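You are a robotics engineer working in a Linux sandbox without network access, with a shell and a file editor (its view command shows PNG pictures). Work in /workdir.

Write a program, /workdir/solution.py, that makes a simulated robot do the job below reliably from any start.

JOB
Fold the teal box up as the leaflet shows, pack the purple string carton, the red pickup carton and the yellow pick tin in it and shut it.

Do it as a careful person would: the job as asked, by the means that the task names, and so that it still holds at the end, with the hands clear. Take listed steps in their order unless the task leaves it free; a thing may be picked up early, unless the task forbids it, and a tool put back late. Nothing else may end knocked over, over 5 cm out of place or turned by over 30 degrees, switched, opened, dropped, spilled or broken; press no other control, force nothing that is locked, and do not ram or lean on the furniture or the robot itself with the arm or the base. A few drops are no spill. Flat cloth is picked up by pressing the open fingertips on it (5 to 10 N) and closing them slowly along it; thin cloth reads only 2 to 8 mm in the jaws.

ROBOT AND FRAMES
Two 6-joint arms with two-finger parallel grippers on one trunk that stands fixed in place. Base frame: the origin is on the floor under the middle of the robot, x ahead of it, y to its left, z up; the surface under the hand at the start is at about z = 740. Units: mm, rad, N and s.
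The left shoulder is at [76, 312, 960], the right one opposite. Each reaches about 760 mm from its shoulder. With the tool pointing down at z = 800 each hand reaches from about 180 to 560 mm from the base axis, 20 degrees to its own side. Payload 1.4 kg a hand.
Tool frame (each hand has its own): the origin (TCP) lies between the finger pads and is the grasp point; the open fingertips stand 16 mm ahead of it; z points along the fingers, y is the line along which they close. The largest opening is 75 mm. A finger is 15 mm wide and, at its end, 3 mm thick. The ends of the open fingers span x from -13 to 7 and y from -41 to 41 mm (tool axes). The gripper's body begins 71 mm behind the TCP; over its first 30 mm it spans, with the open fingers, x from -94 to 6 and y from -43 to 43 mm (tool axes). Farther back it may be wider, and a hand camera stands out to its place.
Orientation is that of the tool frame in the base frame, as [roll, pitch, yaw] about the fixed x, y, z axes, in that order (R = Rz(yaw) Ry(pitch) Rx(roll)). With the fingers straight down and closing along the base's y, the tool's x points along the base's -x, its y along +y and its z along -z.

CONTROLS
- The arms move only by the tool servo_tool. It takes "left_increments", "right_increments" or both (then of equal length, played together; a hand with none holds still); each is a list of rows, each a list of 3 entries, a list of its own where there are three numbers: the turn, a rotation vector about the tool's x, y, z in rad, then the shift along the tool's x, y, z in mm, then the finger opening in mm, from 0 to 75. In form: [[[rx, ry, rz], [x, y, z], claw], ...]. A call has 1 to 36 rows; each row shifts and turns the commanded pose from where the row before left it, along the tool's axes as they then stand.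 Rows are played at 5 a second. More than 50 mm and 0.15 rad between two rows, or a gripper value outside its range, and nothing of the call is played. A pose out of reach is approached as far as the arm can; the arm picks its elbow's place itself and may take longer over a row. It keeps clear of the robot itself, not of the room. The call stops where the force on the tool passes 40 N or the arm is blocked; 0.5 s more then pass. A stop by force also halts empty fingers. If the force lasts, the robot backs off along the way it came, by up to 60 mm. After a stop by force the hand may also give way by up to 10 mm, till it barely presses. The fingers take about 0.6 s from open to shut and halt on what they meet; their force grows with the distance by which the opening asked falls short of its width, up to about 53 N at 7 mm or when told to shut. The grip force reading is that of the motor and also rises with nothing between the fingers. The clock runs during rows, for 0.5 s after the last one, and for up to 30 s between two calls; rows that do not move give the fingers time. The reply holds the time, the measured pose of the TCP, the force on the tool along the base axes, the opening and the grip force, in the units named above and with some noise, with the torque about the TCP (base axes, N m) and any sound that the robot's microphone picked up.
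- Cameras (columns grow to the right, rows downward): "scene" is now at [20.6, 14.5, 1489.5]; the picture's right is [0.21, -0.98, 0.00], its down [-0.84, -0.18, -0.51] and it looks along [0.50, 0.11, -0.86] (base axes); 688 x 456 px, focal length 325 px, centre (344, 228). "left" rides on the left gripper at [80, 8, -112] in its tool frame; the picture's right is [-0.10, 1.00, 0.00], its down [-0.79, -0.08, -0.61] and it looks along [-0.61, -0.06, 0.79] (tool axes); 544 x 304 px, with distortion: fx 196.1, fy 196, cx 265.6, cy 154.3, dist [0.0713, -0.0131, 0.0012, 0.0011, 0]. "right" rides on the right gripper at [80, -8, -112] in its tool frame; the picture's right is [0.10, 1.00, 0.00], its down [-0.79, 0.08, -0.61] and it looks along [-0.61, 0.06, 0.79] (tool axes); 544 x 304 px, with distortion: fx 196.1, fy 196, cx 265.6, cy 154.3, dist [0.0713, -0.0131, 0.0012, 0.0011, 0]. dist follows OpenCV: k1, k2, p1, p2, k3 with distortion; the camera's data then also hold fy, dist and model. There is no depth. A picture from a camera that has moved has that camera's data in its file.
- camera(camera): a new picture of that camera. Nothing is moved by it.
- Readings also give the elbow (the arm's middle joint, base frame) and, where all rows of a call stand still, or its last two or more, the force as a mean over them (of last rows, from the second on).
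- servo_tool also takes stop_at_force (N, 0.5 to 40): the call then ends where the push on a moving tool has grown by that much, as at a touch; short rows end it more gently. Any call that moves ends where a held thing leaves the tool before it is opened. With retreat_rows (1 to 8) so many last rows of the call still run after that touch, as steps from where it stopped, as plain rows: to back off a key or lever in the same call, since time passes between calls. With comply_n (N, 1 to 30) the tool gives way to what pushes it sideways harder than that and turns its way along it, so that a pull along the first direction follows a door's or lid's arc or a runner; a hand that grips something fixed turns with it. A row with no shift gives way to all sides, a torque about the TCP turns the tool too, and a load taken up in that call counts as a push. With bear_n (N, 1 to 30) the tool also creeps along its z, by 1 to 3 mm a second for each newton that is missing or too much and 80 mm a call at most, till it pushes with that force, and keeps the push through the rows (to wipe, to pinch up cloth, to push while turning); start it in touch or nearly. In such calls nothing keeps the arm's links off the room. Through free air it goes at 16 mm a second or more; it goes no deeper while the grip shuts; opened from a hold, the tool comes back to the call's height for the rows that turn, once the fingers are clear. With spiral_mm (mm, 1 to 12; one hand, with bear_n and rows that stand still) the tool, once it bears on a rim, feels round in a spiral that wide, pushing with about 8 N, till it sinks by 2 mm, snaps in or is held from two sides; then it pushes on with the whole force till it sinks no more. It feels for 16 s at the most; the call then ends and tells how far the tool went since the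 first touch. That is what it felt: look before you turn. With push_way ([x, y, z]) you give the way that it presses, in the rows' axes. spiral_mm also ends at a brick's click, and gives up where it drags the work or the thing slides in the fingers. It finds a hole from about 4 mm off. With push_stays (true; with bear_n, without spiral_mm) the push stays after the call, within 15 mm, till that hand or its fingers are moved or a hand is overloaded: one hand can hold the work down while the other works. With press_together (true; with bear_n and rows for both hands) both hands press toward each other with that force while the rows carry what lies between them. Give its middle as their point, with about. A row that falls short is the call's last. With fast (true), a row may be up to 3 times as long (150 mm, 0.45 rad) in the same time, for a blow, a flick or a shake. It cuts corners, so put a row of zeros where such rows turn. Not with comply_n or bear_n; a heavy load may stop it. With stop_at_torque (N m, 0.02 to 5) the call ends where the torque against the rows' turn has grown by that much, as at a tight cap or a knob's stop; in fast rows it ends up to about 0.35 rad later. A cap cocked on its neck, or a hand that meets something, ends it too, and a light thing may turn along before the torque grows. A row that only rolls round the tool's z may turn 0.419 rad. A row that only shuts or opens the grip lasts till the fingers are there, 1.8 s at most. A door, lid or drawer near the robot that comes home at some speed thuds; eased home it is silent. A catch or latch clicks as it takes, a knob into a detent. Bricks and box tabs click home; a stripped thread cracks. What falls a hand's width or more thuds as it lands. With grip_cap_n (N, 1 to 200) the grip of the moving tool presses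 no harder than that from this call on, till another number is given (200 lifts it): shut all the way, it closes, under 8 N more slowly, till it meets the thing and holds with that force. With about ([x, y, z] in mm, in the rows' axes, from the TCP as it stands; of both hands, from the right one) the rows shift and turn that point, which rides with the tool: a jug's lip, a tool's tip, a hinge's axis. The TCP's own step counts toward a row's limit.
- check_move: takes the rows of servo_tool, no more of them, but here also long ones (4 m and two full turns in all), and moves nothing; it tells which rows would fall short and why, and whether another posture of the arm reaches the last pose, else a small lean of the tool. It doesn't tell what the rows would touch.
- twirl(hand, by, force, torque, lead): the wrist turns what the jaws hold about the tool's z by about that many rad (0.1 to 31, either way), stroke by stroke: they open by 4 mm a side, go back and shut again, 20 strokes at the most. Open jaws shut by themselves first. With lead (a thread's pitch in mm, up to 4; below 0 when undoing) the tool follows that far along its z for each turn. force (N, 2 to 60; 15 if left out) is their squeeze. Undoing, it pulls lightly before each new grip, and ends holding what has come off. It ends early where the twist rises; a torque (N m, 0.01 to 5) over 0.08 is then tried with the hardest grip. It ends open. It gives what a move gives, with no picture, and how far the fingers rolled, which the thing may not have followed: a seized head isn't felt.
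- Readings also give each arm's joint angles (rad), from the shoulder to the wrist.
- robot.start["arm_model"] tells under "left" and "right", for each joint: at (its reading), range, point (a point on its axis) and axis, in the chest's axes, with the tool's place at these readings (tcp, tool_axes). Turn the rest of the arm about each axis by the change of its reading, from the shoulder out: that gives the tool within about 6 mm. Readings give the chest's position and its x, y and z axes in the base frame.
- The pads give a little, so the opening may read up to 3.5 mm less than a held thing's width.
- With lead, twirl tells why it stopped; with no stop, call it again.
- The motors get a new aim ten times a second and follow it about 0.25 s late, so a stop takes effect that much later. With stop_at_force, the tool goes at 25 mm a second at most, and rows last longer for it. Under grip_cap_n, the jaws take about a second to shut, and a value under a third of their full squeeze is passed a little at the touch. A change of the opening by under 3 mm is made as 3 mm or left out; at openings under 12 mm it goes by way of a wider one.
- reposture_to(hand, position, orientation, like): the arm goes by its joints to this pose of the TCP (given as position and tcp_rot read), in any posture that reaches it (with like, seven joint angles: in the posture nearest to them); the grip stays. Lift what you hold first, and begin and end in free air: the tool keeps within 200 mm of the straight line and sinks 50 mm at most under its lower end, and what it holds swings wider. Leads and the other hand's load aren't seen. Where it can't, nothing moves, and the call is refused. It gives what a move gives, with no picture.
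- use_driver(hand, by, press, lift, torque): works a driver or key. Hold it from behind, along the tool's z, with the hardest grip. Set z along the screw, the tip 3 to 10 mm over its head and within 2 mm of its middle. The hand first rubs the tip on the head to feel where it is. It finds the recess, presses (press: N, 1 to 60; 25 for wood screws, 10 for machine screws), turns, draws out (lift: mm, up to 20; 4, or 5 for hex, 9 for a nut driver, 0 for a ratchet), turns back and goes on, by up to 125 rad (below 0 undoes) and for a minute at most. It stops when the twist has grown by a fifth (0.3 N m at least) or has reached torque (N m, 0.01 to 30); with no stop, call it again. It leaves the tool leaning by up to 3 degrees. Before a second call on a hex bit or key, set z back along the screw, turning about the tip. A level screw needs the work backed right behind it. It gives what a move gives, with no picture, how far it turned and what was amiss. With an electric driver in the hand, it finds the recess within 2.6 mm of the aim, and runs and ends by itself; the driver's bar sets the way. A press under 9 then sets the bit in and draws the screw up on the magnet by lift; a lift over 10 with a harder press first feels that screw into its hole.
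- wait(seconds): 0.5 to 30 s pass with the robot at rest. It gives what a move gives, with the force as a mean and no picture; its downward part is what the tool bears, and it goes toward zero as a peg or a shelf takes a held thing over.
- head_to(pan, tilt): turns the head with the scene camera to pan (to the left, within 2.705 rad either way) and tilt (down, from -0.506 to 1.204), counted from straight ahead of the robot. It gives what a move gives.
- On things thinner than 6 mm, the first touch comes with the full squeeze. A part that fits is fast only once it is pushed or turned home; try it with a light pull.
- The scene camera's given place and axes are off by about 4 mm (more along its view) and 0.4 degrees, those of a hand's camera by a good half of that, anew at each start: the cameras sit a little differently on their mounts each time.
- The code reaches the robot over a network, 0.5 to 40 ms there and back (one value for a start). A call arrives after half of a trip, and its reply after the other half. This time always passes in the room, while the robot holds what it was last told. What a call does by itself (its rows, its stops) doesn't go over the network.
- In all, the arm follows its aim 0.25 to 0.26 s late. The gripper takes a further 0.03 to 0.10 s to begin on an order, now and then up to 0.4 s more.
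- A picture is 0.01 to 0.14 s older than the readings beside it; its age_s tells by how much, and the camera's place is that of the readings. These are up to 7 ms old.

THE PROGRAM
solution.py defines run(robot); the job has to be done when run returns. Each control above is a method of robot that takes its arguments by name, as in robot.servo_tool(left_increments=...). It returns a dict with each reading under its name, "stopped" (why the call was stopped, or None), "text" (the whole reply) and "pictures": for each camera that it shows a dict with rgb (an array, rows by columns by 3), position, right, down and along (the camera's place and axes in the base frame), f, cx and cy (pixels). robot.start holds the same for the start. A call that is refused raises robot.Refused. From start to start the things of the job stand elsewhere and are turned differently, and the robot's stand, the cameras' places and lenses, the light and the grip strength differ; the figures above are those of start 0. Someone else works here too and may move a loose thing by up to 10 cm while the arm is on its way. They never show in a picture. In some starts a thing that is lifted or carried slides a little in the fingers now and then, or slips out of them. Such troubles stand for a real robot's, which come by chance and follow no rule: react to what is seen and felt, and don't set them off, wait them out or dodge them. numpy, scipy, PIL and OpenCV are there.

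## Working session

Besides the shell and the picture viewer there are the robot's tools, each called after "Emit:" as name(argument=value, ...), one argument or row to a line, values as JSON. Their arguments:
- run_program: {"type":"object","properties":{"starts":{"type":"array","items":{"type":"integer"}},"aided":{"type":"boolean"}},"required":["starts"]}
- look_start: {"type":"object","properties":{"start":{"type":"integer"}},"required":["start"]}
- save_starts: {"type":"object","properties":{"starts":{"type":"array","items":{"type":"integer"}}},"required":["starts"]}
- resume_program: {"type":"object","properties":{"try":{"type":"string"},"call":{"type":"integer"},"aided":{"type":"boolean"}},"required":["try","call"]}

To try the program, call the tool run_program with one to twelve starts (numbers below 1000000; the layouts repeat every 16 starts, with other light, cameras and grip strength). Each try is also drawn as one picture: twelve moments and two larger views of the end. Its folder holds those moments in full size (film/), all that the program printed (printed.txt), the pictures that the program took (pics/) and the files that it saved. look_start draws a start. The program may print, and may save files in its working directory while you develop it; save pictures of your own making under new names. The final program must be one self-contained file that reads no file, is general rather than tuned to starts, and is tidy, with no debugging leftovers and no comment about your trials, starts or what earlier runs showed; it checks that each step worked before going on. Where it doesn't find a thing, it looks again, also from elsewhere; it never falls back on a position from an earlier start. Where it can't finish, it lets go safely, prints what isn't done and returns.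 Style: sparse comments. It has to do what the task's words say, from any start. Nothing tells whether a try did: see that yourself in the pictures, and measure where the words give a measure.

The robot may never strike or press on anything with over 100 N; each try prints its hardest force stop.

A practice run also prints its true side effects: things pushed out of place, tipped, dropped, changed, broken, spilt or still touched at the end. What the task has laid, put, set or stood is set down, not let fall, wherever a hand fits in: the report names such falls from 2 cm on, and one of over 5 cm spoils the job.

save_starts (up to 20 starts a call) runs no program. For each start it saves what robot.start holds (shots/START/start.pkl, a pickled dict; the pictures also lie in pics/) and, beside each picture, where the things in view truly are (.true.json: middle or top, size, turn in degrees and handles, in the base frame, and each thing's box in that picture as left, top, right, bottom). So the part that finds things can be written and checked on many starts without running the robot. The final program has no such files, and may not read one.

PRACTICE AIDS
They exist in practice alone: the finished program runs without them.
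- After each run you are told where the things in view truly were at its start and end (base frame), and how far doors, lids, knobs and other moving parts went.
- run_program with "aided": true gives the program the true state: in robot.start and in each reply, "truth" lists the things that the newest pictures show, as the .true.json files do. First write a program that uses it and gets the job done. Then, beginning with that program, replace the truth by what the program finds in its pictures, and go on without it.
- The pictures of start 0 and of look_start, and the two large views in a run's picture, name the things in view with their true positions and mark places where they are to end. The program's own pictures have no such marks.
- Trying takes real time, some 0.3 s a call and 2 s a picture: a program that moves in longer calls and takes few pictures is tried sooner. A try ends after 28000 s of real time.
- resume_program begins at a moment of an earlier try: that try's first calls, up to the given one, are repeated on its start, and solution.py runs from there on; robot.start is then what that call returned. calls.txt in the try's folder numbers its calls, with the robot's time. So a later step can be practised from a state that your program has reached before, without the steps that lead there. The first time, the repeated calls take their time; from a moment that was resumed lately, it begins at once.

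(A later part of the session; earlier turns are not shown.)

Emit:
run_program(
  starts=[92,93,94,95,96,97,98,99,100,101,102,104],
  aided=false,
)

```text
start 92: the program ran to its end; ended at 874 s after 343 calls; force stops 0; side effects: none; picture: runs/089_start92/film.png
truly, at the start (base frame, mm): teal box middle [385.0, -103.0, 741.0], turned 175.0 degrees; purple string carton middle [433.0, 239.0, 750.0], turned 83.0 degrees; teal box inside top [384.0, -105.0, 743.0], turned 175.0 degrees; red pickup carton middle [308.0, 204.0, 753.0], turned 78.0 degrees; yellow pick tin middle [551.0, 213.0, 749.0], turned -179.0 degrees; teal box right side middle [257.0, -93.0, 741.0], turned to 0.0 degrees (shut 90.0, open 0.0); teal box right back ear middle [248.0, -210.0, 741.0], turned to 0.0 degrees (shut 90.0, open 0.0); teal box back wall middle [375.0, -221.0, 741.0], turned to -0.0 degrees (shut 90.0, open 0.0); teal box right front ear middle [266.0, 24.0, 741.0], turned to -0.0 degrees (shut 90.0, open 0.0); teal box front wall middle [394.0, 15.0, 741.0], turned to -0.0 degrees (shut 90.0, open 0.0); teal box inner wall middle [399.0, 74.0, 741.0], turned to -0.0 degrees (shut 90.0, open 0.0); teal box wall top middle [397.0, 45.0, 741.0], turned to -0.0 degrees (shut 90.0, open 0.0); teal box left side middle [512.0, -113.0, 741.0], turned to 0.0 degrees (shut 90.0, open 0.0); teal box left back ear middle [503.0, -230.0, 741.0], turned to 0.0 degrees (shut 90.0, open 0.0); teal box left front ear middle [522.0, 4.0, 741.0], turned to -0.0 degrees (shut 90.0, open 0.0); teal box right lid wing middle [248.0, -328.0, 741.0], turned to 0.0 degrees (shut 90.0, open 0.0)
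truly, at the end (base frame, mm): teal box middle [426.0, -119.0, 741.0], turned 177.0 degrees; purple string carton middle [427.0, -169.0, 753.0], turned -3.0 degrees; teal box inside top [425.0, -121.0, 743.0], turned 177.0 degrees; red pickup carton middle [464.0, -94.0, 756.0], turned 176.0 degrees; yellow pick tin middle [375.0, -94.0, 752.0], turned 176.0 degrees; caddy middle [450.0, 440.0, 756.0], turned -90.0 degrees; teal box right back ear middle [348.0, -203.0, 768.0], turned to 89.6 degrees (shut 90.0, open 0.0); teal box back wall middle [420.0, -211.0, 768.0], turned to 90.0 degrees (shut 90.0, open 0.0)
truly, parts that move: teal box right side turns from 90 (shut) to 0 (open) degrees: 0 at the start, -3.8 to 147.8 on the way, 89.3 at the end; teal box right back ear turns from 90 (shut) to 0 (open) degrees: 0 at the start, -27.8 to 149.2 on the way, 89.6 at the end; teal box back wall turns from 90 (shut) to 0 (open) degrees: -0 at the start, -2.7 to 90.5 on the way, 90 at the end; teal box right front ear turns from 90 (shut) to 0 (open) degrees: -0 at the start, -27.8 to 149.1 on the way, 89.6 at the end; teal box front wall turns from 90 (shut) to 0 (open) degrees: -0 at the start, -1.2 to 90.6 on the way, 89.5 at the end; teal box inner wall turns from 90 (shut) to 0 (open) degrees: -0 at the start, -0 to 110.9 on the way, 95.4 at the end; teal box wall top turns from 90 (shut) to 0 (open) degrees: -0 at the start, -0 to 98.2 on the way, 83.7 at the end; teal box left side turns from 90 (shut) to 0 (open) degrees: 0 at the start, 0 to 150.6 on the way, 90 at the end
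Setback while trying to pack the yellow pick tin: the yellow pick tin is not in the jaws.
The box is folded, packed and shut.

start 93: the program ran to its end; ended at 885 s after 340 calls; force stops 0; side effects: none; picture: runs/089_start93/film.png
truly, at the start (base frame, mm): teal box middle [426.0, -109.0, 741.0], turned 176.0 degrees; purple string carton middle [493.0, 240.0, 750.0], turned 107.0 degrees; teal box inside top [426.0, -111.0, 743.0], turned 176.0 degrees; red pickup carton middle [368.0, 161.0, 753.0], turned 169.0 degrees; yellow pick tin middle [606.0, 185.0, 749.0], turned 130.0 degrees; teal box right side middle [298.0, -100.0, 741.0], turned to 0.0 degrees (shut 90.0, open 0.0); teal box inner wall middle [439.0, 68.0, 741.0], turned to -0.0 degrees (shut 90.0, open 0.0); teal box wall top middle [437.0, 39.0, 741.0], turned to -0.0 degrees (shut 90.0, open 0.0); teal box right back ear middle [291.0, -218.0, 741.0], turned to 0.0 degrees (shut 90.0, open 0.0); teal box right front ear middle [307.0, 17.0, 741.0], turned to -0.0 degrees (shut 90.0, open 0.0); teal box front wall middle [435.0, 9.0, 741.0], turned to -0.0 degrees (shut 90.0, open 0.0); teal box back wall middle [418.0, -227.0, 741.0], turned to -0.0 degrees (shut 90.0, open 0.0); teal box right lid wing middle [293.0, -335.0, 741.0], turned to 0.0 degrees (shut 90.0, open 0.0); teal box lid middle [410.0, -340.0, 741.0], turned to 0.0 degrees (shut 90.0, open 0.0); teal box left front ear middle [562.0, -1.0, 741.0], turned to -0.0 degrees (shut 90.0, open 0.0); teal box left side middle [554.0, -118.0, 741.0], turned to 0.0 degrees (shut 90.0, open 0.0)
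truly, at the end (base frame, mm): purple string carton middle [413.0, -173.0, 753.0], turned 176.0 degrees; yellow pick tin middle [372.0, -96.0, 752.0], turned 176.0 degrees; caddy middle [450.0, 440.0, 756.0], turned -90.0 degrees; teal box back wall middle [417.0, -214.0, 768.0], turned to 87.5 degrees (shut 90.0, open 0.0)
truly, parts that move: teal box right side turns from 90 (shut) to 0 (open) degrees: 0 at the start, -4.1 to 147.2 on the way, 89.4 at the end; teal box inner wall turns from 90 (shut) to 0 (open) degrees: -0 at the start, -0 to 111.4 on the way, 94.2 at the end; teal box wall top turns from 90 (shut) to 0 (open) degrees: -0 at the start, -0 to 98.1 on the way, 85 at the end; teal box right back ear turns from 90 (shut) to 0 (open) degrees: 0 at the start, -27.1 to 149.4 on the way, 89.4 at the end; teal box right front ear turns from 90 (shut) to 0 (open) degrees: -0 at the start, -26.7 to 148.6 on the way, 89.6 at the end; teal box front wall turns from 90 (shut) to 0 (open) degrees: -0 at the start, -0.5 to 90.6 on the way, 89.5 at the end; teal box back wall turns from 90 (shut) to 0 (open) degrees: -0 at the start, -2.3 to 90.5 on the way, 87.5 at the end; teal box right lid wing turns from 90 (shut) to 0 (open) degrees: 0 at the start, 0 to 152.4 on the way, 90.4 at the end
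The box is folded, packed and shut.

start 94: the program ran to its end; ended at 885 s after 337 calls; force stops 0; side effects: none; picture: runs/089_start94/film.png
truly, at the start (base frame, mm): teal box middle [467.0, -186.0, 741.0], turned 176.0 degrees; purple string carton middle [396.0, 158.0, 750.0], turned -78.0 degrees; teal box inside top [467.0, -187.0, 743.0], turned 176.0 degrees; red pickup carton middle [311.0, 123.0, 753.0], turned -86.0 degrees; yellow pick tin middle [525.0, 174.0, 749.0], turned 151.0 degrees; teal box right side middle [339.0, -176.0, 741.0], turned to 0.0 degrees (shut 90.0, open 0.0); teal box right front ear middle [348.0, -59.0, 741.0], turned to -0.0 degrees (shut 90.0, open 0.0); teal box right back ear middle [331.0, -294.0, 741.0], turned to 0.0 degrees (shut 90.0, open 0.0); teal box front wall middle [476.0, -68.0, 741.0], turned to -0.0 degrees (shut 90.0, open 0.0); caddy middle [450.0, 390.0, 756.0], turned -90.0 degrees; teal box wall top middle [478.0, -38.0, 741.0], turned to -0.0 degrees (shut 90.0, open 0.0); teal box inner wall middle [480.0, -9.0, 741.0], turned to -0.0 degrees (shut 90.0, open 0.0); teal box back wall middle [458.0, -304.0, 741.0], turned to -0.0 degrees (shut 90.0, open 0.0); teal box right lid wing middle [332.0, -411.0, 741.0], turned to 0.0 degrees (shut 90.0, open 0.0); teal box left side middle [595.0, -195.0, 741.0], turned to 0.0 degrees (shut 90.0, open 0.0); teal box left front ear middle [603.0, -78.0, 741.0], turned to -0.0 degrees (shut 90.0, open 0.0)
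truly, at the end (base frame, mm): teal box middle [423.0, -117.0, 741.0], turned 176.0 degrees; purple string carton middle [415.0, -168.0, 753.0], turned -3.0 degrees; yellow pick tin middle [377.0, -88.0, 752.0], turned 178.0 degrees; caddy middle [450.0, 390.0, 756.0], turned -90.0 degrees; teal box back wall middle [417.0, -208.0, 768.0], turned to 90.0 degrees (shut 90.0, open 0.0)
truly, parts that move: teal box right side turns from 90 (shut) to 0 (open) degrees: 0 at the start, -4.8 to 147 on the way, 89.3 at the end; teal box right front ear turns from 90 (shut) to 0 (open) degrees: -0 at the start, -26.2 to 148.6 on the way, 89.6 at the end; teal box right back ear turns from 90 (shut) to 0 (open) degrees: 0 at the start, -26.6 to 149.7 on the way, 89.6 at the end; teal box front wall turns from 90 (shut) to 0 (open) degrees: -0 at the start, -2.8 to 90.6 on the way, 89.5 at the end; teal box wall top turns from 90 (shut) to 0 (open) degrees: -0 at the start, -0 to 96.8 on the way, 88.2 at the end; teal box inner wall turns from 90 (shut) to 0 (open) degrees: -0 at the start, -0 to 99.7 on the way, 91.1 at the end; teal box back wall turns from 90 (shut) to 0 (open) degrees: -0 at the start, -2.7 to 90.5 on the way, 90 at the end; teal box right lid wing turns from 90 (shut) to 0 (open) degrees: 0 at the start, 0 to 152.7 on the way, 90.6 at the end
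The box is folded, packed and shut.

start 95: the program ran to its end; ended at 872 s after 343 calls; force stops 0; side effects: none; picture: runs/089_start95/film.png
truly, at the start (base frame, mm): teal box middle [472.0, -116.0, 741.0], turned 174.0 degrees; purple string carton middle [491.0, 149.0, 750.0], turned 21.0 degrees; teal box inside top [472.0, -118.0, 743.0], turned 174.0 degrees; red pickup carton middle [362.0, 146.0, 753.0], turned -67.0 degrees; yellow pick tin middle [636.0, 211.0, 749.0], turned -49.0 degrees; teal box right side middle [344.0, -104.0, 741.0], turned to 0.0 degrees (shut 90.0, open 0.0); teal box right front ear middle [356.0, 13.0, 741.0], turned to -0.0 degrees (shut 90.0, open 0.0); teal box right back ear middle [333.0, -221.0, 741.0], turned to 0.0 degrees (shut 90.0, open 0.0); teal box inner wall middle [489.0, 61.0, 741.0], turned to -0.0 degrees (shut 90.0, open 0.0); teal box front wall middle [483.0, 2.0, 741.0], turned to -0.0 degrees (shut 90.0, open 0.0); teal box wall top middle [486.0, 31.0, 741.0], turned to -0.0 degrees (shut 90.0, open 0.0); teal box back wall middle [460.0, -234.0, 741.0], turned to -0.0 degrees (shut 90.0, open 0.0); teal box right lid wing middle [332.0, -338.0, 741.0], turned to 0.0 degrees (shut 90.0, open 0.0); caddy middle [500.0, 390.0, 756.0], turned -90.0 degrees; teal box lid middle [449.0, -346.0, 741.0], turned to 0.0 degrees (shut 90.0, open 0.0); teal box left side middle [599.0, -129.0, 741.0], turned to 0.0 degrees (shut 90.0, open 0.0)
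truly, at the end (base frame, mm): purple string carton middle [421.0, -174.0, 753.0], turned -3.0 degrees; yellow pick tin middle [374.0, -98.0, 752.0], turned -3.0 degrees; caddy middle [500.0, 390.0, 756.0], turned -90.0 degrees; teal box back wall middle [416.0, -215.0, 768.0], turned to 90.0 degrees (shut 90.0, open 0.0); teal box left back ear middle [489.0, -215.0, 768.0], turned to 89.6 degrees (shut 90.0, open 0.0)
truly, parts that move: teal box right side turns from 90 (shut) to 0 (open) degrees: 0 at the start, -4.3 to 147 on the way, 89.3 at the end; teal box right front ear turns from 90 (shut) to 0 (open) degrees: -0 at the start, -26.1 to 148.9 on the way, 89.6 at the end; teal box right back ear turns from 90 (shut) to 0 (open) degrees: 0 at the start, -26.4 to 149.3 on the way, 89.6 at the end; teal box inner wall turns from 90 (shut) to 0 (open) degrees: -0 at the start, -0.4 to 109.5 on the way, 94.5 at the end; teal box front wall turns from 90 (shut) to 0 (open) degrees: -0 at the start, -2.6 to 90.6 on the way, 89.5 at the end; teal box wall top turns from 90 (shut) to 0 (open) degrees: -0 at the start, -0 to 98 on the way, 84.7 at the end; teal box back wall turns from 90 (shut) to 0 (open) degrees: -0 at the start, -1.5 to 90.5 on the way, 90 at the end; teal box right lid wing turns from 90 (shut) to 0 (open) degrees: 0 at the start, 0 to 153 on the way, 90.8 at the end
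The box is folded, packed and shut.

start 96: the program ran to its end; ended at 1156 s after 450 calls; force stops 0; side effects: none; picture: runs/089_start96/film.png
truly, at the start (base frame, mm): teal box middle [500.0, -110.0, 741.0], turned 166.0 degrees; purple string carton middle [521.0, 194.0, 750.0], turned 102.0 degrees; teal box inside top [500.0, -112.0, 743.0], turned 166.0 degrees; red pickup carton middle [395.0, 247.0, 753.0], turned 86.0 degrees; yellow pick tin middle [615.0, 166.0, 749.0], turned 29.0 degrees; teal box right front ear middle [405.0, 35.0, 741.0], turned to -0.0 degrees (shut 90.0, open 0.0); teal box right side middle [376.0, -79.0, 741.0], turned to 0.0 degrees (shut 90.0, open 0.0); teal box right back ear middle [348.0, -193.0, 741.0], turned to 0.0 degrees (shut 90.0, open 0.0); teal box inner wall middle [543.0, 62.0, 741.0], turned to -0.0 degrees (shut 90.0, open 0.0); teal box right lid wing middle [329.0, -310.0, 741.0], turned to 0.0 degrees (shut 90.0, open 0.0); teal box wall top middle [536.0, 33.0, 741.0], turned to -0.0 degrees (shut 90.0, open 0.0); teal box front wall middle [529.0, 4.0, 741.0], turned to -0.0 degrees (shut 90.0, open 0.0); teal box back wall middle [472.0, -225.0, 741.0], turned to -0.0 degrees (shut 90.0, open 0.0); teal box lid middle [444.0, -335.0, 741.0], turned to 0.0 degrees (shut 90.0, open 0.0); caddy middle [500.0, 440.0, 756.0], turned -90.0 degrees
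truly, at the end (base frame, mm): teal box middle [433.0, -74.0, 741.0], turned 176.0 degrees; purple string carton middle [421.0, -131.0, 753.0], turned 177.0 degrees; teal box inside top [433.0, -76.0, 743.0], turned 176.0 degrees; red pickup carton middle [478.0, -56.0, 756.0], turned -5.0 degrees; yellow pick tin middle [390.0, -54.0, 752.0], turned -3.0 degrees; caddy middle [500.0, 440.0, 756.0], turned -90.0 degrees; teal box right lid wing middle [330.0, -154.0, 866.0], turned to 89.2 degrees (shut 90.0, open 0.0); teal box lid flap middle [428.0, -150.0, 968.0], turned to 28.3 degrees (shut 90.0, open 0.0); teal box back wall middle [425.0, -183.0, 762.0], turned to 49.3 degrees (shut 90.0, open 0.0)
truly, parts that move: teal box right front ear turns from 90 (shut) to 0 (open) degrees: -0 at the start, -28 to 148.8 on the way, 89.6 at the end; teal box right side turns from 90 (shut) to 0 (open) degrees: 0 at the start, -4.3 to 146.9 on the way, 89.7 at the end; teal box right back ear turns from 90 (shut) to 0 (open) degrees: 0 at the start, -27.9 to 149.2 on the way, 87.4 at the end; teal box inner wall turns from 90 (shut) to 0 (open) degrees: -0 at the start, -0 to 109.3 on the way, 94.7 at the end; teal box right lid wing turns from 90 (shut) to 0 (open) degrees: 0 at the start, -0.8 to 152.2 on the way, 89.2 at the end; teal box wall top turns from 90 (shut) to 0 (open) degrees: -0 at the start, -0 to 98.2 on the way, 84.5 at the end; teal box front wall turns from 90 (shut) to 0 (open) degrees: -0 at the start, -0.6 to 90.6 on the way, 89.5 at the end; teal box back wall turns from 90 (shut) to 0 (open) degrees: -0 at the start, -1.8 to 90.5 on the way, 49.3 at the end
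Setback while trying to shut the lid: the lid stands ajar.
Setback while trying to shut the lid: the lid stands ajar.
Setback while trying to shut the lid: the lid stands ajar.
Setback while trying to shut the lid: the lid stands ajar.
Setback while trying to shut the lid: the lid stands ajar.
Not done: shut the lid

start 97: the program ran to its end; ended at 917 s after 356 calls; force stops 0; side effects: none; picture: runs/089_start97/film.png
truly, at the start (base frame, mm): teal box middle [424.0, -125.0, 741.0], turned -177.0 degrees; purple string carton middle [483.0, 184.0, 750.0], turned -95.0 degrees; teal box inside top [424.0, -127.0, 743.0], turned -177.0 degrees; red pickup carton middle [396.0, 186.0, 753.0], turned -102.0 degrees; yellow pick tin middle [656.0, 148.0, 749.0], turned -2.0 degrees; teal box right side middle [296.0, -132.0, 741.0], turned to -0.0 degrees (shut 90.0, open 0.0); teal box right front ear middle [290.0, -14.0, 741.0], turned to -0.0 degrees (shut 90.0, open 0.0); teal box right back ear middle [302.0, -249.0, 741.0], turned to 0.0 degrees (shut 90.0, open 0.0); teal box front wall middle [418.0, -7.0, 741.0], turned to -0.0 degrees (shut 90.0, open 0.0); teal box wall top middle [416.0, 23.0, 741.0], turned to -0.0 degrees (shut 90.0, open 0.0); teal box back wall middle [430.0, -243.0, 741.0], turned to -0.0 degrees (shut 90.0, open 0.0); teal box inner wall middle [415.0, 52.0, 741.0], turned to -0.0 degrees (shut 90.0, open 0.0); teal box left side middle [552.0, -118.0, 741.0], turned to 0.0 degrees (shut 90.0, open 0.0); teal box right lid wing middle [318.0, -366.0, 741.0], turned to 0.0 degrees (shut 90.0, open 0.0); teal box left front ear middle [546.0, -1.0, 741.0], turned to -0.0 degrees (shut 90.0, open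 0.0); teal box lid middle [436.0, -356.0, 741.0], turned to 0.0 degrees (shut 90.0, open 0.0)
truly, at the end (base frame, mm): teal box middle [424.0, -126.0, 741.0], turned 175.0 degrees; red pickup carton middle [461.0, -102.0, 756.0], turned -6.0 degrees; yellow pick tin middle [382.0, -95.0, 752.0], turned -5.0 degrees; caddy middle [500.0, 440.0, 756.0], turned -90.0 degrees; teal box back wall middle [417.0, -218.0, 768.0], turned to 87.5 degrees (shut 90.0, open 0.0)
truly, parts that move: teal box right side turns from 90 (shut) to 0 (open) degrees: -0 at the start, -4.3 to 147.5 on the way, 89.3 at the end; teal box right front ear turns from 90 (shut) to 0 (open) degrees: -0 at the start, -27.8 to 148.6 on the way, 89.6 at the end; teal box right back ear turns from 90 (shut) to 0 (open) degrees: 0 at the start, -27.8 to 149.7 on the way, 89.4 at the end; teal box front wall turns from 90 (shut) to 0 (open) degrees: -0 at the start, -0.5 to 90.6 on the way, 89.5 at the end; teal box wall top turns from 90 (shut) to 0 (open) degrees: -0 at the start, -0 to 97.6 on the way, 86.6 at the end; teal box back wall turns from 90 (shut) to 0 (open) degrees: -0 at the start, -2 to 90.5 on the way, 87.5 at the end; teal box inner wall turns from 90 (shut) to 0 (open) degrees: -0 at the start, -0 to 109.3 on the way, 92.6 at the end; teal box left side turns from 90 (shut) to 0 (open) degrees: 0 at the start, 0 to 150 on the way, 90 at the end
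Setback while trying to pack the yellow pick tin: stopped in row 5 (left hand): the held thing left the tool; the commanded pose is now the measured one.
Setback while trying to pack the yellow pick tin: stopped in row 7 (left hand): the held thing left the tool; the commanded pose is now the measured one.
The box is folded, packed and shut.

start 98: the program ran to its end; ended at 1018 s after 400 calls; force stops 0; side effects: none; picture: runs/089_start98/film.png
truly, at the start (base frame, mm): teal box middle [418.0, -189.0, 741.0], turned 163.0 degrees; purple string carton middle [600.0, 76.0, 750.0], turned 0.0 degrees; teal box inside top [418.0, -191.0, 743.0], turned 163.0 degrees; red pickup carton middle [455.0, 86.0, 753.0], turned 3.0 degrees; yellow pick tin middle [401.0, 172.0, 749.0], turned -155.0 degrees; teal box right side middle [296.0, -151.0, 741.0], turned to 0.0 degrees (shut 90.0, open 0.0); teal box right back ear middle [261.0, -263.0, 741.0], turned to 0.0 degrees (shut 90.0, open 0.0); teal box right front ear middle [331.0, -39.0, 741.0], turned to -0.0 degrees (shut 90.0, open 0.0); teal box back wall middle [383.0, -302.0, 741.0], turned to -0.0 degrees (shut 90.0, open 0.0); teal box front wall middle [453.0, -76.0, 741.0], turned to -0.0 degrees (shut 90.0, open 0.0); teal box right lid wing middle [236.0, -378.0, 741.0], turned to 0.0 degrees (shut 90.0, open 0.0); caddy middle [450.0, 340.0, 756.0], turned -90.0 degrees; teal box wall top middle [462.0, -48.0, 741.0], turned to -0.0 degrees (shut 90.0, open 0.0); teal box inner wall middle [471.0, -20.0, 741.0], turned to -0.0 degrees (shut 90.0, open 0.0); teal box lid middle [349.0, -410.0, 741.0], turned to 0.0 degrees (shut 90.0, open 0.0); teal box left side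 middle [541.0, -227.0, 741.0], turned to 0.0 degrees (shut 90.0, open 0.0)
truly, at the end (base frame, mm): yellow pick tin middle [381.0, -90.0, 752.0], turned 175.0 degrees; caddy middle [450.0, 340.0, 756.0], turned -90.0 degrees; teal box back wall middle [416.0, -208.0, 768.0], turned to 90.0 degrees (shut 90.0, open 0.0)
truly, parts that move: teal box right side turns from 90 (shut) to 0 (open) degrees: 0 at the start, -4.1 to 147 on the way, 89.3 at the end; teal box right back ear turns from 90 (shut) to 0 (open) degrees: 0 at the start, -28.6 to 149.4 on the way, 89.6 at the end; teal box right front ear turns from 90 (shut) to 0 (open) degrees: -0 at the start, -28.6 to 149 on the way, 89.6 at the end; teal box back wall turns from 90 (shut) to 0 (open) degrees: -0 at the start, -1.1 to 90.5 on the way, 90 at the end; teal box front wall turns from 90 (shut) to 0 (open) degrees: -0 at the start, -1.9 to 90.6 on the way, 89.5 at the end; teal box right lid wing turns from 90 (shut) to 0 (open) degrees: 0 at the start, 0 to 151.9 on the way, 90.1 at the end; teal box wall top turns from 90 (shut) to 0 (open) degrees: -0 at the start, -0 to 98 on the way, 83 at the end; teal box inner wall turns from 90 (shut) to 0 (open) degrees: -0 at the start, -0 to 109 on the way, 96.2 at the end
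Setback while trying to lay the blank out: a pose was out of reach.
Setback while trying to pack the red pickup carton: stopped in row 6 (left hand): the held thing left the tool; the commanded pose is now the measured one.
Setback while trying to pack the red pickup carton: the red pickup carton is not in the jaws.
The box is folded, packed and shut.

start 99: the program ran to its end; ended at 898 s after 343 calls; force stops 0; side effects: none; picture: runs/089_start99/film.png
truly, at the start (base frame, mm): teal box middle [361.0, -186.0, 741.0], turned 174.0 degrees; purple string carton middle [429.0, 146.0, 750.0], turned 104.0 degrees; teal box inside top [361.0, -188.0, 743.0], turned 174.0 degrees; red pickup carton middle [255.0, 42.0, 753.0], turned 66.0 degrees; yellow pick tin middle [274.0, 173.0, 749.0], turned 62.0 degrees; teal box back wall middle [349.0, -304.0, 741.0], turned to -0.0 degrees (shut 90.0, open 0.0); teal box inner wall middle [380.0, -9.0, 741.0], turned to -0.0 degrees (shut 90.0, open 0.0); teal box right side middle [234.0, -173.0, 741.0], turned to 0.0 degrees (shut 90.0, open 0.0); teal box wall top middle [377.0, -39.0, 741.0], turned to -0.0 degrees (shut 90.0, open 0.0); teal box right back ear middle [222.0, -290.0, 741.0], turned to 0.0 degrees (shut 90.0, open 0.0); teal box front wall middle [373.0, -68.0, 741.0], turned to -0.0 degrees (shut 90.0, open 0.0); teal box left side middle [489.0, -199.0, 741.0], turned to 0.0 degrees (shut 90.0, open 0.0); teal box right front ear middle [246.0, -56.0, 741.0], turned to -0.0 degrees (shut 90.0, open 0.0); teal box left back ear middle [476.0, -316.0, 741.0], turned to 0.0 degrees (shut 90.0, open 0.0); teal box lid middle [337.0, -416.0, 741.0], turned to 0.0 degrees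 (shut 90.0, open 0.0); teal box left front ear middle [501.0, -82.0, 741.0], turned to -0.0 degrees (shut 90.0, open 0.0)
truly, at the end (base frame, mm): purple string carton middle [416.0, -181.0, 753.0], turned 175.0 degrees; yellow pick tin middle [371.0, -104.0, 752.0], turned 178.0 degrees; caddy middle [400.0, 340.0, 756.0], turned -90.0 degrees; teal box right back ear middle [344.0, -213.0, 768.0], turned to 89.5 degrees (shut 90.0, open 0.0); teal box back wall middle [416.0, -223.0, 768.0], turned to 87.6 degrees (shut 90.0, open 0.0); teal box left back ear middle [488.0, -225.0, 768.0], turned to 89.5 degrees (shut 90.0, open 0.0)
truly, parts that move: teal box back wall turns from 90 (shut) to 0 (open) degrees: -0 at the start, -1.3 to 90.5 on the way, 87.6 at the end; teal box inner wall turns from 90 (shut) to 0 (open) degrees: -0 at the start, -0 to 109.6 on the way, 89.9 at the end; teal box right side turns from 90 (shut) to 0 (open) degrees: 0 at the start, -4.5 to 147.3 on the way, 89.6 at the end; teal box wall top turns from 90 (shut) to 0 (open) degrees: -0 at the start, -0 to 97.5 on the way, 89.3 at the end; teal box right back ear turns from 90 (shut) to 0 (open) degrees: 0 at the start, -27.3 to 149.1 on the way, 89.5 at the end; teal box front wall turns from 90 (shut) to 0 (open) degrees: -0 at the start, -2.1 to 90.6 on the way, 89.5 at the end; teal box left side turns from 90 (shut) to 0 (open) degrees: 0 at the start, 0 to 150.2 on the way, 89.9 at the end; teal box right front ear turns from 90 (shut) to 0 (open) degrees: -0 at the start, -26.9 to 149.6 on the way, 89.6 at the end
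The box is folded, packed and shut.

start 100: the program ran to its end; ended at 936 s after 361 calls; force stops 0; side effects: none; picture: runs/089_start100/film.png
truly, at the start (base frame, mm): teal box middle [490.0, -215.0, 741.0], turned 159.0 degrees; purple string carton middle [501.0, 70.0, 750.0], turned 39.0 degrees; teal box inside top [490.0, -217.0, 743.0], turned 159.0 degrees; red pickup carton middle [354.0, 7.0, 753.0], turned -75.0 degrees; yellow pick tin middle [645.0, 39.0, 749.0], turned 64.0 degrees; teal box right side middle [371.0, -169.0, 741.0], turned to 0.0 degrees (shut 90.0, open 0.0); teal box right back ear middle [328.0, -278.0, 741.0], turned to 0.0 degrees (shut 90.0, open 0.0); teal box back wall middle [447.0, -325.0, 741.0], turned to -0.0 degrees (shut 90.0, open 0.0); teal box right front ear middle [413.0, -59.0, 741.0], turned to -0.0 degrees (shut 90.0, open 0.0); teal box right lid wing middle [295.0, -391.0, 741.0], turned to 0.0 degrees (shut 90.0, open 0.0); teal box front wall middle [533.0, -105.0, 741.0], turned to -0.0 degrees (shut 90.0, open 0.0); teal box lid middle [406.0, -431.0, 741.0], turned to 0.0 degrees (shut 90.0, open 0.0); teal box wall top middle [544.0, -77.0, 741.0], turned to -0.0 degrees (shut 90.0, open 0.0); teal box inner wall middle [555.0, -50.0, 741.0], turned to -0.0 degrees (shut 90.0, open 0.0); teal box left side middle [610.0, -262.0, 741.0], turned to 0.0 degrees (shut 90.0, open 0.0); caddy middle [500.0, 290.0, 756.0], turned -90.0 degrees
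truly, at the end (base frame, mm): yellow pick tin middle [378.0, -95.0, 752.0], turned 85.0 degrees; teal box back wall middle [419.0, -214.0, 768.0], turned to 87.6 degrees (shut 90.0, open 0.0); caddy middle [500.0, 290.0, 756.0], turned -90.0 degrees
truly, parts that move: teal box right side turns from 90 (shut) to 0 (open) degrees: 0 at the start, -4.2 to 148 on the way, 89.5 at the end; teal box right back ear turns from 90 (shut) to 0 (open) degrees: 0 at the start, -27.8 to 149.1 on the way, 89.5 at the end; teal box back wall turns from 90 (shut) to 0 (open) degrees: -0 at the start, -1.7 to 90.5 on the way, 87.6 at the end; teal box right front ear turns from 90 (shut) to 0 (open) degrees: -0 at the start, -27.8 to 148.8 on the way, 89.6 at the end; teal box right lid wing turns from 90 (shut) to 0 (open) degrees: 0 at the start, 0 to 153 on the way, 90.8 at the end; teal box front wall turns from 90 (shut) to 0 (open) degrees: -0 at the start, -0.8 to 90.6 on the way, 89.5 at the end; teal box lid turns from 90 (shut) to 0 (open) degrees: 0 at the start, -1.1 to 92.7 on the way, 92.7 at the end; teal box wall top turns from 90 (shut) to 0 (open) degrees: -0 at the start, -0 to 97.8 on the way, 89.7 at the end
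The box is folded, packed and shut.

start 101: the program ran to its end; ended at 710 s after 343 calls; force stops 0; side effects: none; picture: runs/089_start101/film.png
truly, at the start (base frame, mm): teal box middle [392.0, -227.0, 741.0], turned -180.0 degrees; purple string carton middle [423.0, 123.0, 750.0], turned -4.0 degrees; teal box inside top [392.0, -229.0, 743.0], turned -180.0 degrees; red pickup carton middle [362.0, 28.0, 753.0], turned 9.0 degrees; yellow pick tin middle [598.0, 86.0, 749.0], turned -66.0 degrees; teal box right front ear middle [264.0, -110.0, 741.0], turned to -0.0 degrees (shut 90.0, open 0.0); teal box right side middle [264.0, -227.0, 741.0], turned to 0.0 degrees (shut 90.0, open 0.0); teal box front wall middle [392.0, -109.0, 741.0], turned to -0.0 degrees (shut 90.0, open 0.0); teal box wall top middle [392.0, -79.0, 741.0], turned to -0.0 degrees (shut 90.0, open 0.0); teal box inner wall middle [392.0, -49.0, 741.0], turned to -0.0 degrees (shut 90.0, open 0.0); teal box right back ear middle [264.0, -345.0, 741.0], turned to 0.0 degrees (shut 90.0, open 0.0); teal box back wall middle [392.0, -345.0, 741.0], turned to -0.0 degrees (shut 90.0, open 0.0); caddy middle [450.0, 290.0, 756.0], turned -90.0 degrees; teal box left front ear middle [520.0, -109.0, 741.0], turned to -0.0 degrees (shut 90.0, open 0.0); teal box left side middle [520.0, -227.0, 741.0], turned to 0.0 degrees (shut 90.0, open 0.0); teal box left back ear middle [520.0, -344.0, 741.0], turned to 0.0 degrees (shut 90.0, open 0.0)
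truly, at the end (base frame, mm): teal box middle [368.0, -436.0, 742.0], turned -176.0 degrees; purple string carton middle [423.0, 123.0, 750.0], turned -4.0 degrees; teal box inside top [368.0, -437.0, 743.0], turned -176.0 degrees; red pickup carton middle [429.0, -93.0, 753.0], turned -2.0 degrees; yellow pick tin middle [598.0, 86.0, 749.0], turned -66.0 degrees; teal box right back ear middle [248.0, -561.0, 742.0], turned to 1.3 degrees (shut 90.0, open 0.0); teal box right side middle [240.0, -444.0, 741.0], turned to -1.1 degrees (shut 90.0, open 0.0); teal box back wall middle [375.0, -554.0, 742.0], turned to -0.2 degrees (shut 90.0, open 0.0); teal box right lid wing middle [265.0, -678.0, 742.0], turned to 0.1 degrees (shut 90.0, open 0.0); teal box right front ear middle [233.0, -327.0, 741.0], turned to 0.4 degrees (shut 90.0, open 0.0); teal box lid middle [383.0, -667.0, 742.0], turned to 0.1 degrees (shut 90.0, open 0.0); teal box front wall middle [360.0, -318.0, 742.0], turned to -0.0 degrees (shut 90.0, open 0.0); teal box wall top middle [358.0, -288.0, 742.0], turned to 0.4 degrees (shut 90.0, open 0.0); teal box left back ear middle [503.0, -545.0, 742.0], turned to 1.3 degrees (shut 90.0, open 0.0); teal box left side middle [496.0, -428.0, 742.0], turned to 0.0 degrees (shut 90.0, open 0.0); teal box inner wall middle [356.0, -259.0, 742.0], turned to 0.6 degrees (shut 90.0, open 0.0)
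truly, parts that move: teal box right front ear turns from 90 (shut) to 0 (open) degrees: -0 at the start, -0 to 0.4 on the way, 0.4 at the end; teal box right side turns from 90 (shut) to 0 (open) degrees: 0 at the start, -5.2 to 0.4 on the way, -1.1 at the end; teal box front wall turns from 90 (shut) to 0 (open) degrees: -0 at the start, -0.7 to 3.7 on the way, -0 at the end; teal box wall top turns from 90 (shut) to 0 (open) degrees: -0 at the start, -0.1 to 1.6 on the way, 0.4 at the end; teal box inner wall turns from 90 (shut) to 0 (open) degrees: -0 at the start, -0 to 1.3 on the way, 0.6 at the end; teal box right back ear turns from 90 (shut) to 0 (open) degrees: 0 at the start, 0 to 2.4 on the way, 1.3 at the end; teal box back wall turns from 90 (shut) to 0 (open) degrees: -0 at the start, -0.9 to 2.7 on the way, -0.2 at the end; teal box left front ear turns from 90 (shut) to 0 (open) degrees: -0 at the start, -0 to 0.9 on the way, 0.1 at the end
Setback while trying to take hold of the blank: the left hand has missed the card.
Setback while trying to take hold of the blank: the left hand has missed the card.
Setback while trying to take hold of the blank: the left hand has missed the card.
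Setback while trying to take hold of the blank: the left hand has missed the card.
Setback while trying to take hold of the blank: the left hand has missed the card.
Not done: take hold of the blank; raise the near side; set the near side upright; raise the far side; set the far side upright; fold the near front ear in; fold the far front ear in; fold the far back ear in; fold the near back ear in; fold the front wall; lock the front wall; bend the back wall; raise the back wall; fold the far wing in; fold the near wing in; fold the flap in; set the box ready; pack the purple string carton; pack the red pickup carton; pack the yellow pick tin; shut the lid

start 102: the program ran to its end; ended at 920 s after 351 calls; force stops 0; side effects: none; picture: runs/089_start102/film.png
truly, at the start (base frame, mm): teal box middle [343.0, -217.0, 741.0], turned -172.0 degrees; purple string carton middle [590.0, 100.0, 750.0], turned -137.0 degrees; teal box inside top [343.0, -219.0, 743.0], turned -172.0 degrees; red pickup carton middle [430.0, 142.0, 753.0], turned 91.0 degrees; yellow pick tin middle [475.0, 29.0, 749.0], turned 32.0 degrees; teal box left side middle [470.0, -200.0, 741.0], turned to 0.0 degrees (shut 90.0, open 0.0); teal box front wall middle [327.0, -100.0, 741.0], turned to -0.0 degrees (shut 90.0, open 0.0); teal box back wall middle [358.0, -335.0, 741.0], turned to -0.0 degrees (shut 90.0, open 0.0); teal box inner wall middle [319.0, -41.0, 741.0], turned to -0.0 degrees (shut 90.0, open 0.0); teal box left front ear middle [454.0, -84.0, 741.0], turned to -0.0 degrees (shut 90.0, open 0.0); teal box wall top middle [323.0, -70.0, 741.0], turned to -0.0 degrees (shut 90.0, open 0.0); teal box left back ear middle [485.0,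 -317.0, 741.0], turned to 0.0 degrees (shut 90.0, open 0.0); teal box right side middle [216.0, -234.0, 741.0], turned to 0.0 degrees (shut 90.0, open 0.0); teal box right front ear middle [200.0, -118.0, 741.0], turned to -0.0 degrees (shut 90.0, open 0.0); teal box right back ear middle [231.0, -351.0, 741.0], turned to 0.0 degrees (shut 90.0, open 0.0); teal box lid middle [373.0, -447.0, 741.0], turned to 0.0 degrees (shut 90.0, open 0.0)
truly, at the end (base frame, mm): teal box middle [426.0, -117.0, 741.0], turned 177.0 degrees; red pickup carton middle [466.0, -93.0, 756.0], turned 176.0 degrees; yellow pick tin middle [384.0, -92.0, 752.0], turned -3.0 degrees; caddy middle [400.0, 340.0, 756.0], turned -90.0 degrees; teal box back wall middle [421.0, -210.0, 768.0], turned to 87.6 degrees (shut 90.0, open 0.0)
truly, parts that move: teal box left side turns from 90 (shut) to 0 (open) degrees: 0 at the start, 0 to 149.9 on the way, 90.2 at the end; teal box front wall turns from 90 (shut) to 0 (open) degrees: -0 at the start, -1.1 to 90.6 on the way, 89.5 at the end; teal box back wall turns from 90 (shut) to 0 (open) degrees: -0 at the start, -1.3 to 90.5 on the way, 87.6 at the end; teal box inner wall turns from 90 (shut) to 0 (open) degrees: -0 at the start, -1.3 to 108.9 on the way, 89.3 at the end; teal box left front ear turns from 90 (shut) to 0 (open) degrees: -0 at the start, -35.7 to 150.1 on the way, 89.6 at the end; teal box wall top turns from 90 (shut) to 0 (open) degrees: -0 at the start, -0 to 98.1 on the way, 89.9 at the end; teal box left back ear turns from 90 (shut) to 0 (open) degrees: 0 at the start, -36.2 to 149.2 on the way, 89.5 at the end; teal box right side turns from 90 (shut) to 0 (open) degrees: 0 at the start, -5.1 to 148.2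 on the way, 90 at the end
The box is folded, packed and shut.

start 104: the program ran to its end; ended at 1010 s after 391 calls; force stops 0; side effects: none; picture: runs/089_start104/film.png
truly, at the start (base frame, mm): teal box middle [491.0, -193.0, 741.0], turned -165.0 degrees; purple string carton middle [517.0, 121.0, 750.0], turned -96.0 degrees; teal box inside top [492.0, -195.0, 743.0], turned -165.0 degrees; red pickup carton middle [403.0, 125.0, 753.0], turned -91.0 degrees; yellow pick tin middle [664.0, 6.0, 749.0], turned 178.0 degrees; teal box right side middle [368.0, -227.0, 741.0], turned to 0.0 degrees (shut 90.0, open 0.0); teal box right front ear middle [337.0, -114.0, 741.0], turned to -0.0 degrees (shut 90.0, open 0.0); teal box right back ear middle [399.0, -341.0, 741.0], turned to 0.0 degrees (shut 90.0, open 0.0); teal box inner wall middle [444.0, -22.0, 741.0], turned to -0.0 degrees (shut 90.0, open 0.0); teal box front wall middle [460.0, -79.0, 741.0], turned to -0.0 degrees (shut 90.0, open 0.0); teal box wall top middle [452.0, -50.0, 741.0], turned to -0.0 degrees (shut 90.0, open 0.0); teal box back wall middle [523.0, -307.0, 741.0], turned to -0.0 degrees (shut 90.0, open 0.0); teal box right lid wing middle [440.0, -451.0, 741.0], turned to 0.0 degrees (shut 90.0, open 0.0); teal box lid middle [553.0, -416.0, 741.0], turned to 0.0 degrees (shut 90.0, open 0.0); teal box left side middle [615.0, -159.0, 741.0], turned to 0.0 degrees (shut 90.0, open 0.0); teal box left front ear middle [583.0, -46.0, 741.0], turned to -0.0 degrees (shut 90.0, open 0.0)
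truly, at the end (base frame, mm): teal box middle [422.0, -127.0, 741.0], turned 175.0 degrees; purple string carton middle [418.0, -177.0, 753.0], turned -4.0 degrees; teal box inside top [422.0, -129.0, 743.0], turned 175.0 degrees; red pickup carton middle [464.0, -102.0, 756.0], turned -4.0 degrees; yellow pick tin middle [377.0, -102.0, 752.0], turned 175.0 degrees; teal box right back ear middle [343.0, -210.0, 768.0], turned to 89.5 degrees (shut 90.0, open 0.0); teal box back wall middle [415.0, -220.0, 768.0], turned to 87.6 degrees (shut 90.0, open 0.0); teal box left back ear middle [487.0, -221.0, 768.0], turned to 89.5 degrees (shut 90.0, open 0.0)
truly, parts that move: teal box right side turns from 90 (shut) to 0 (open) degrees: 0 at the start, -4.1 to 147.4 on the way, 89.8 at the end; teal box right front ear turns from 90 (shut) to 0 (open) degrees: -0 at the start, -27.4 to 149.2 on the way, 89.6 at the end; teal box right back ear turns from 90 (shut) to 0 (open) degrees: 0 at the start, -27.8 to 148.7 on the way, 89.5 at the end; teal box inner wall turns from 90 (shut) to 0 (open) degrees: -0 at the start, -0 to 109.4 on the way, 89.2 at the end; teal box front wall turns from 90 (shut) to 0 (open) degrees: -0 at the start, -2.5 to 90.6 on the way, 89.5 at the end; teal box wall top turns from 90 (shut) to 0 (open) degrees: -0 at the start, -0 to 98.1 on the way, 90.1 at the end; teal box back wall turns from 90 (shut) to 0 (open) degrees: -0 at the start, -1.1 to 90.5 on the way, 87.6 at the end; teal box right lid wing turns from 90 (shut) to 0 (open) degrees: 0 at the start, 0 to 152.7 on the way, 90.6 at the end
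Setback while trying to pack the purple string carton: stopped in row 5 (left hand): the held thing left the tool; the commanded pose is now the measured one.
Setback while trying to pack the yellow pick tin: the yellow pick tin does not lie well inside.
The box is folded, packed and shut.
```

```bash
cd /workdir; ls runs/089_start101/pics | grep scene.png | tr '\n' ' '; echo; ls runs/089_start96/pics | grep png | tail -24 | tr '\n' ' '; cat > dev/mont.py <<'E'
import sys, cv2, numpy as np
# mont.py run x0 y0 x1 y1 zoom cols pic...
d=sys.argv[1]; x0,y0,x1,y1=map(int,sys.argv[2:6]); z=float(sys.argv[6]); cols=int(sys.argv[7]); T=[]
for n in sys.argv[8:]:
    f=f'/workdir/runs/{d}/pics/{n if "_" in n else n+"_scene"}.png'
    t=cv2.resize(cv2.imread(f)[y0:y1,x0:x1],None,fx=z,fy=z,interpolation=cv2.INTER_CUBIC); cv2.putText(t,n,(4,18),0,0.6,(0,0,255),2); T.append(t)
while len(T)%cols: T.append(T[0]*0)
cv2.imwrite('/tmp/m.png',np.vstack([np.hstack(T[i:i+cols]) for i in range(0,len(T),cols)]))
E
```

```text
000_scene.png 005_scene.png 023_scene.png 035_scene.png 047_scene.png 059_scene.png 071_scene.png 082_scene.png 093_scene.png 102_scene.png 124_scene.png 130_scene.png 140_scene.png 150_scene.png 160_scene.png 170_scene.png 179_scene.png 189_scene.png 194_scene.png 204_scene.png 213_scene.png 222_scene.png 231_scene.png 240_scene.png 249_scene.png 258_scene.png 267_scene.png 272_scene.png 281_scene.png 290_scene.png 299_scene.png 308_scene.png 317_scene.png 326_scene.png 331_scene.png 333_scene.png 342_scene.png 351_scene.png 360_scene.png 365_scene.png 367_scene.png 376_scene.png 
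328_scene.png 330_scene.png 334_scene.png 336_left.png 345_scene.png 346_scene.png 348_left.png 357_scene.png 358_scene.png 360_left.png 369_scene.png 374_scene.png 395_scene.png 396_scene.png 418_scene.png 419_scene.png 441_scene.png 442_scene.png 447_scene.png 449_scene.png 466_scene.png 467_scene.png 488_scene.png 489_scene.png 
```

View /workdir/runs/089_start101/film.png

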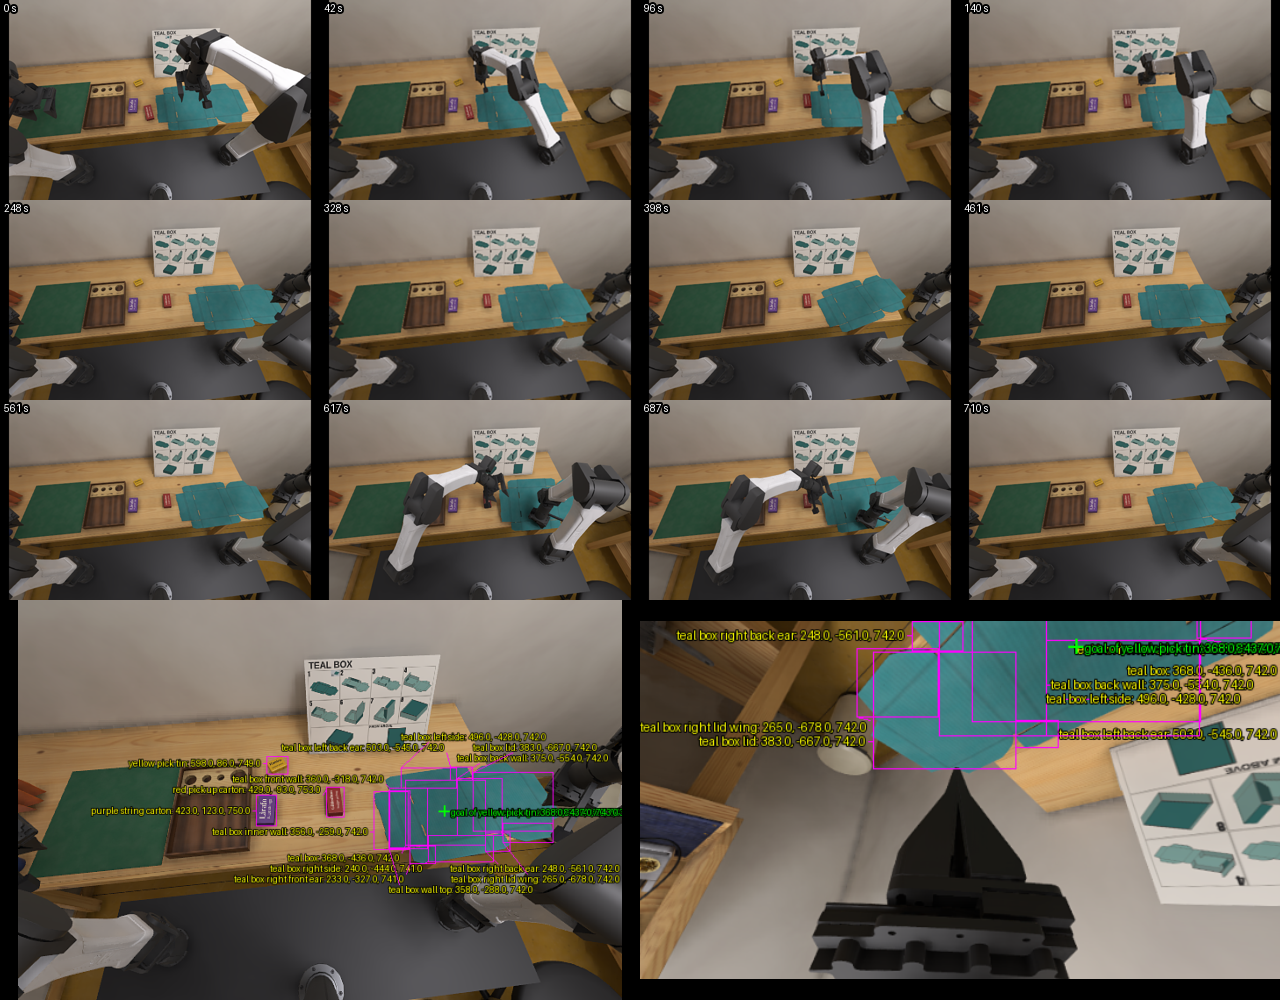

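```bash
cd /workdir; python3 dev/mont.py 089_start101 190 150 600 340 0.92 4 005 023 035 047 059 071 082 093 102 124 130 140 150 160 170 179 189 194 204 213 267 272 326 365
```

```text
(no output)
```

View /tmp/m.png

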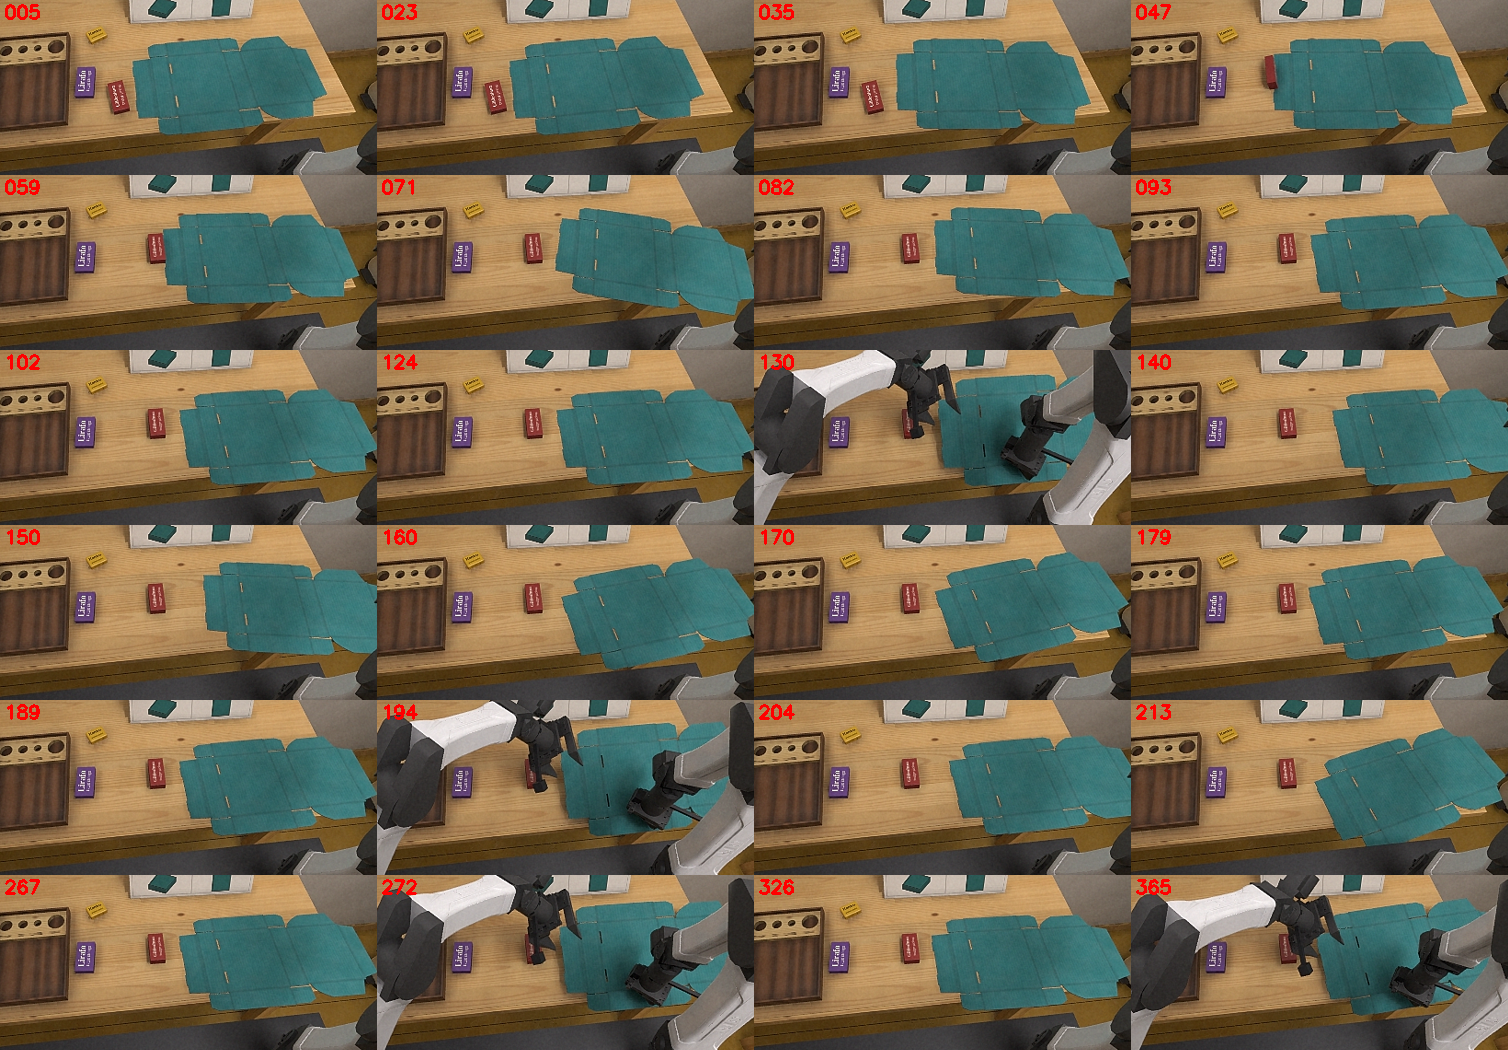

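```bash
cd /workdir; python3 dev/mont.py 089_start96 280 120 520 290 1.55 4 334 369 374 395 418 441 447 449 466 467 488 489; awk '$1>=318 && $1<=372 {printf "%s:%s:%s ", $1,$2,substr($4,1,3)} END {print ""}' runs/089_start96/calls.txt; ls runs/089_start96/film
```

```text
318:820.5:ser 319:821.9:ser 320:827.0:ser 321:827.0:cam 322:827.6:cam 323:832.4:ser 324:832.4:cam 325:833.4:ser 326:835.5:ser 327:839.1:ser 328:843.0:ser 329:845.4:ser 330:847.0:ser 331:848.3:ser 332:853.6:ser 333:853.6:cam 334:859.1:ser 335:860.4:ser 336:862.0:ser 337:864.7:ser 338:864.7:cam 339:868.8:ser 340:870.3:ser 341:873.6:ser 342:875.0:ser 343:878.5:ser 344:881.0:ser 345:882.2:ser 346:885.5:ser 347:887.3:ser 348:890.2:ser 349:895.6:ser 350:898.9:ser 351:901.4:ser 352:907.9:ser 353:911.2:ser 354:913.1:ser 355:914.2:ser 356:919.2:ser 357:922.2:ser 358:922.2:cam 359:924.0:cam 360:929.2:ser 361:930.5:ser 362:932.0:ser 363:933.0:ser 364:938.5:ser 365:940.1:ser 366:942.2:ser 367:943.5:ser 368:947.1:ser 369:949.4:ser 370:950.5:ser 371:953.9:ser 372:955.6:ser 
00_0s.png
01_125s.png
02_242s.png
03_440s.png
04_644s.png
05_725s.png
06_796s.png
07_854s.png
08_979s.png
09_1051s.png
10_1099s.png
11_1156s.png
```

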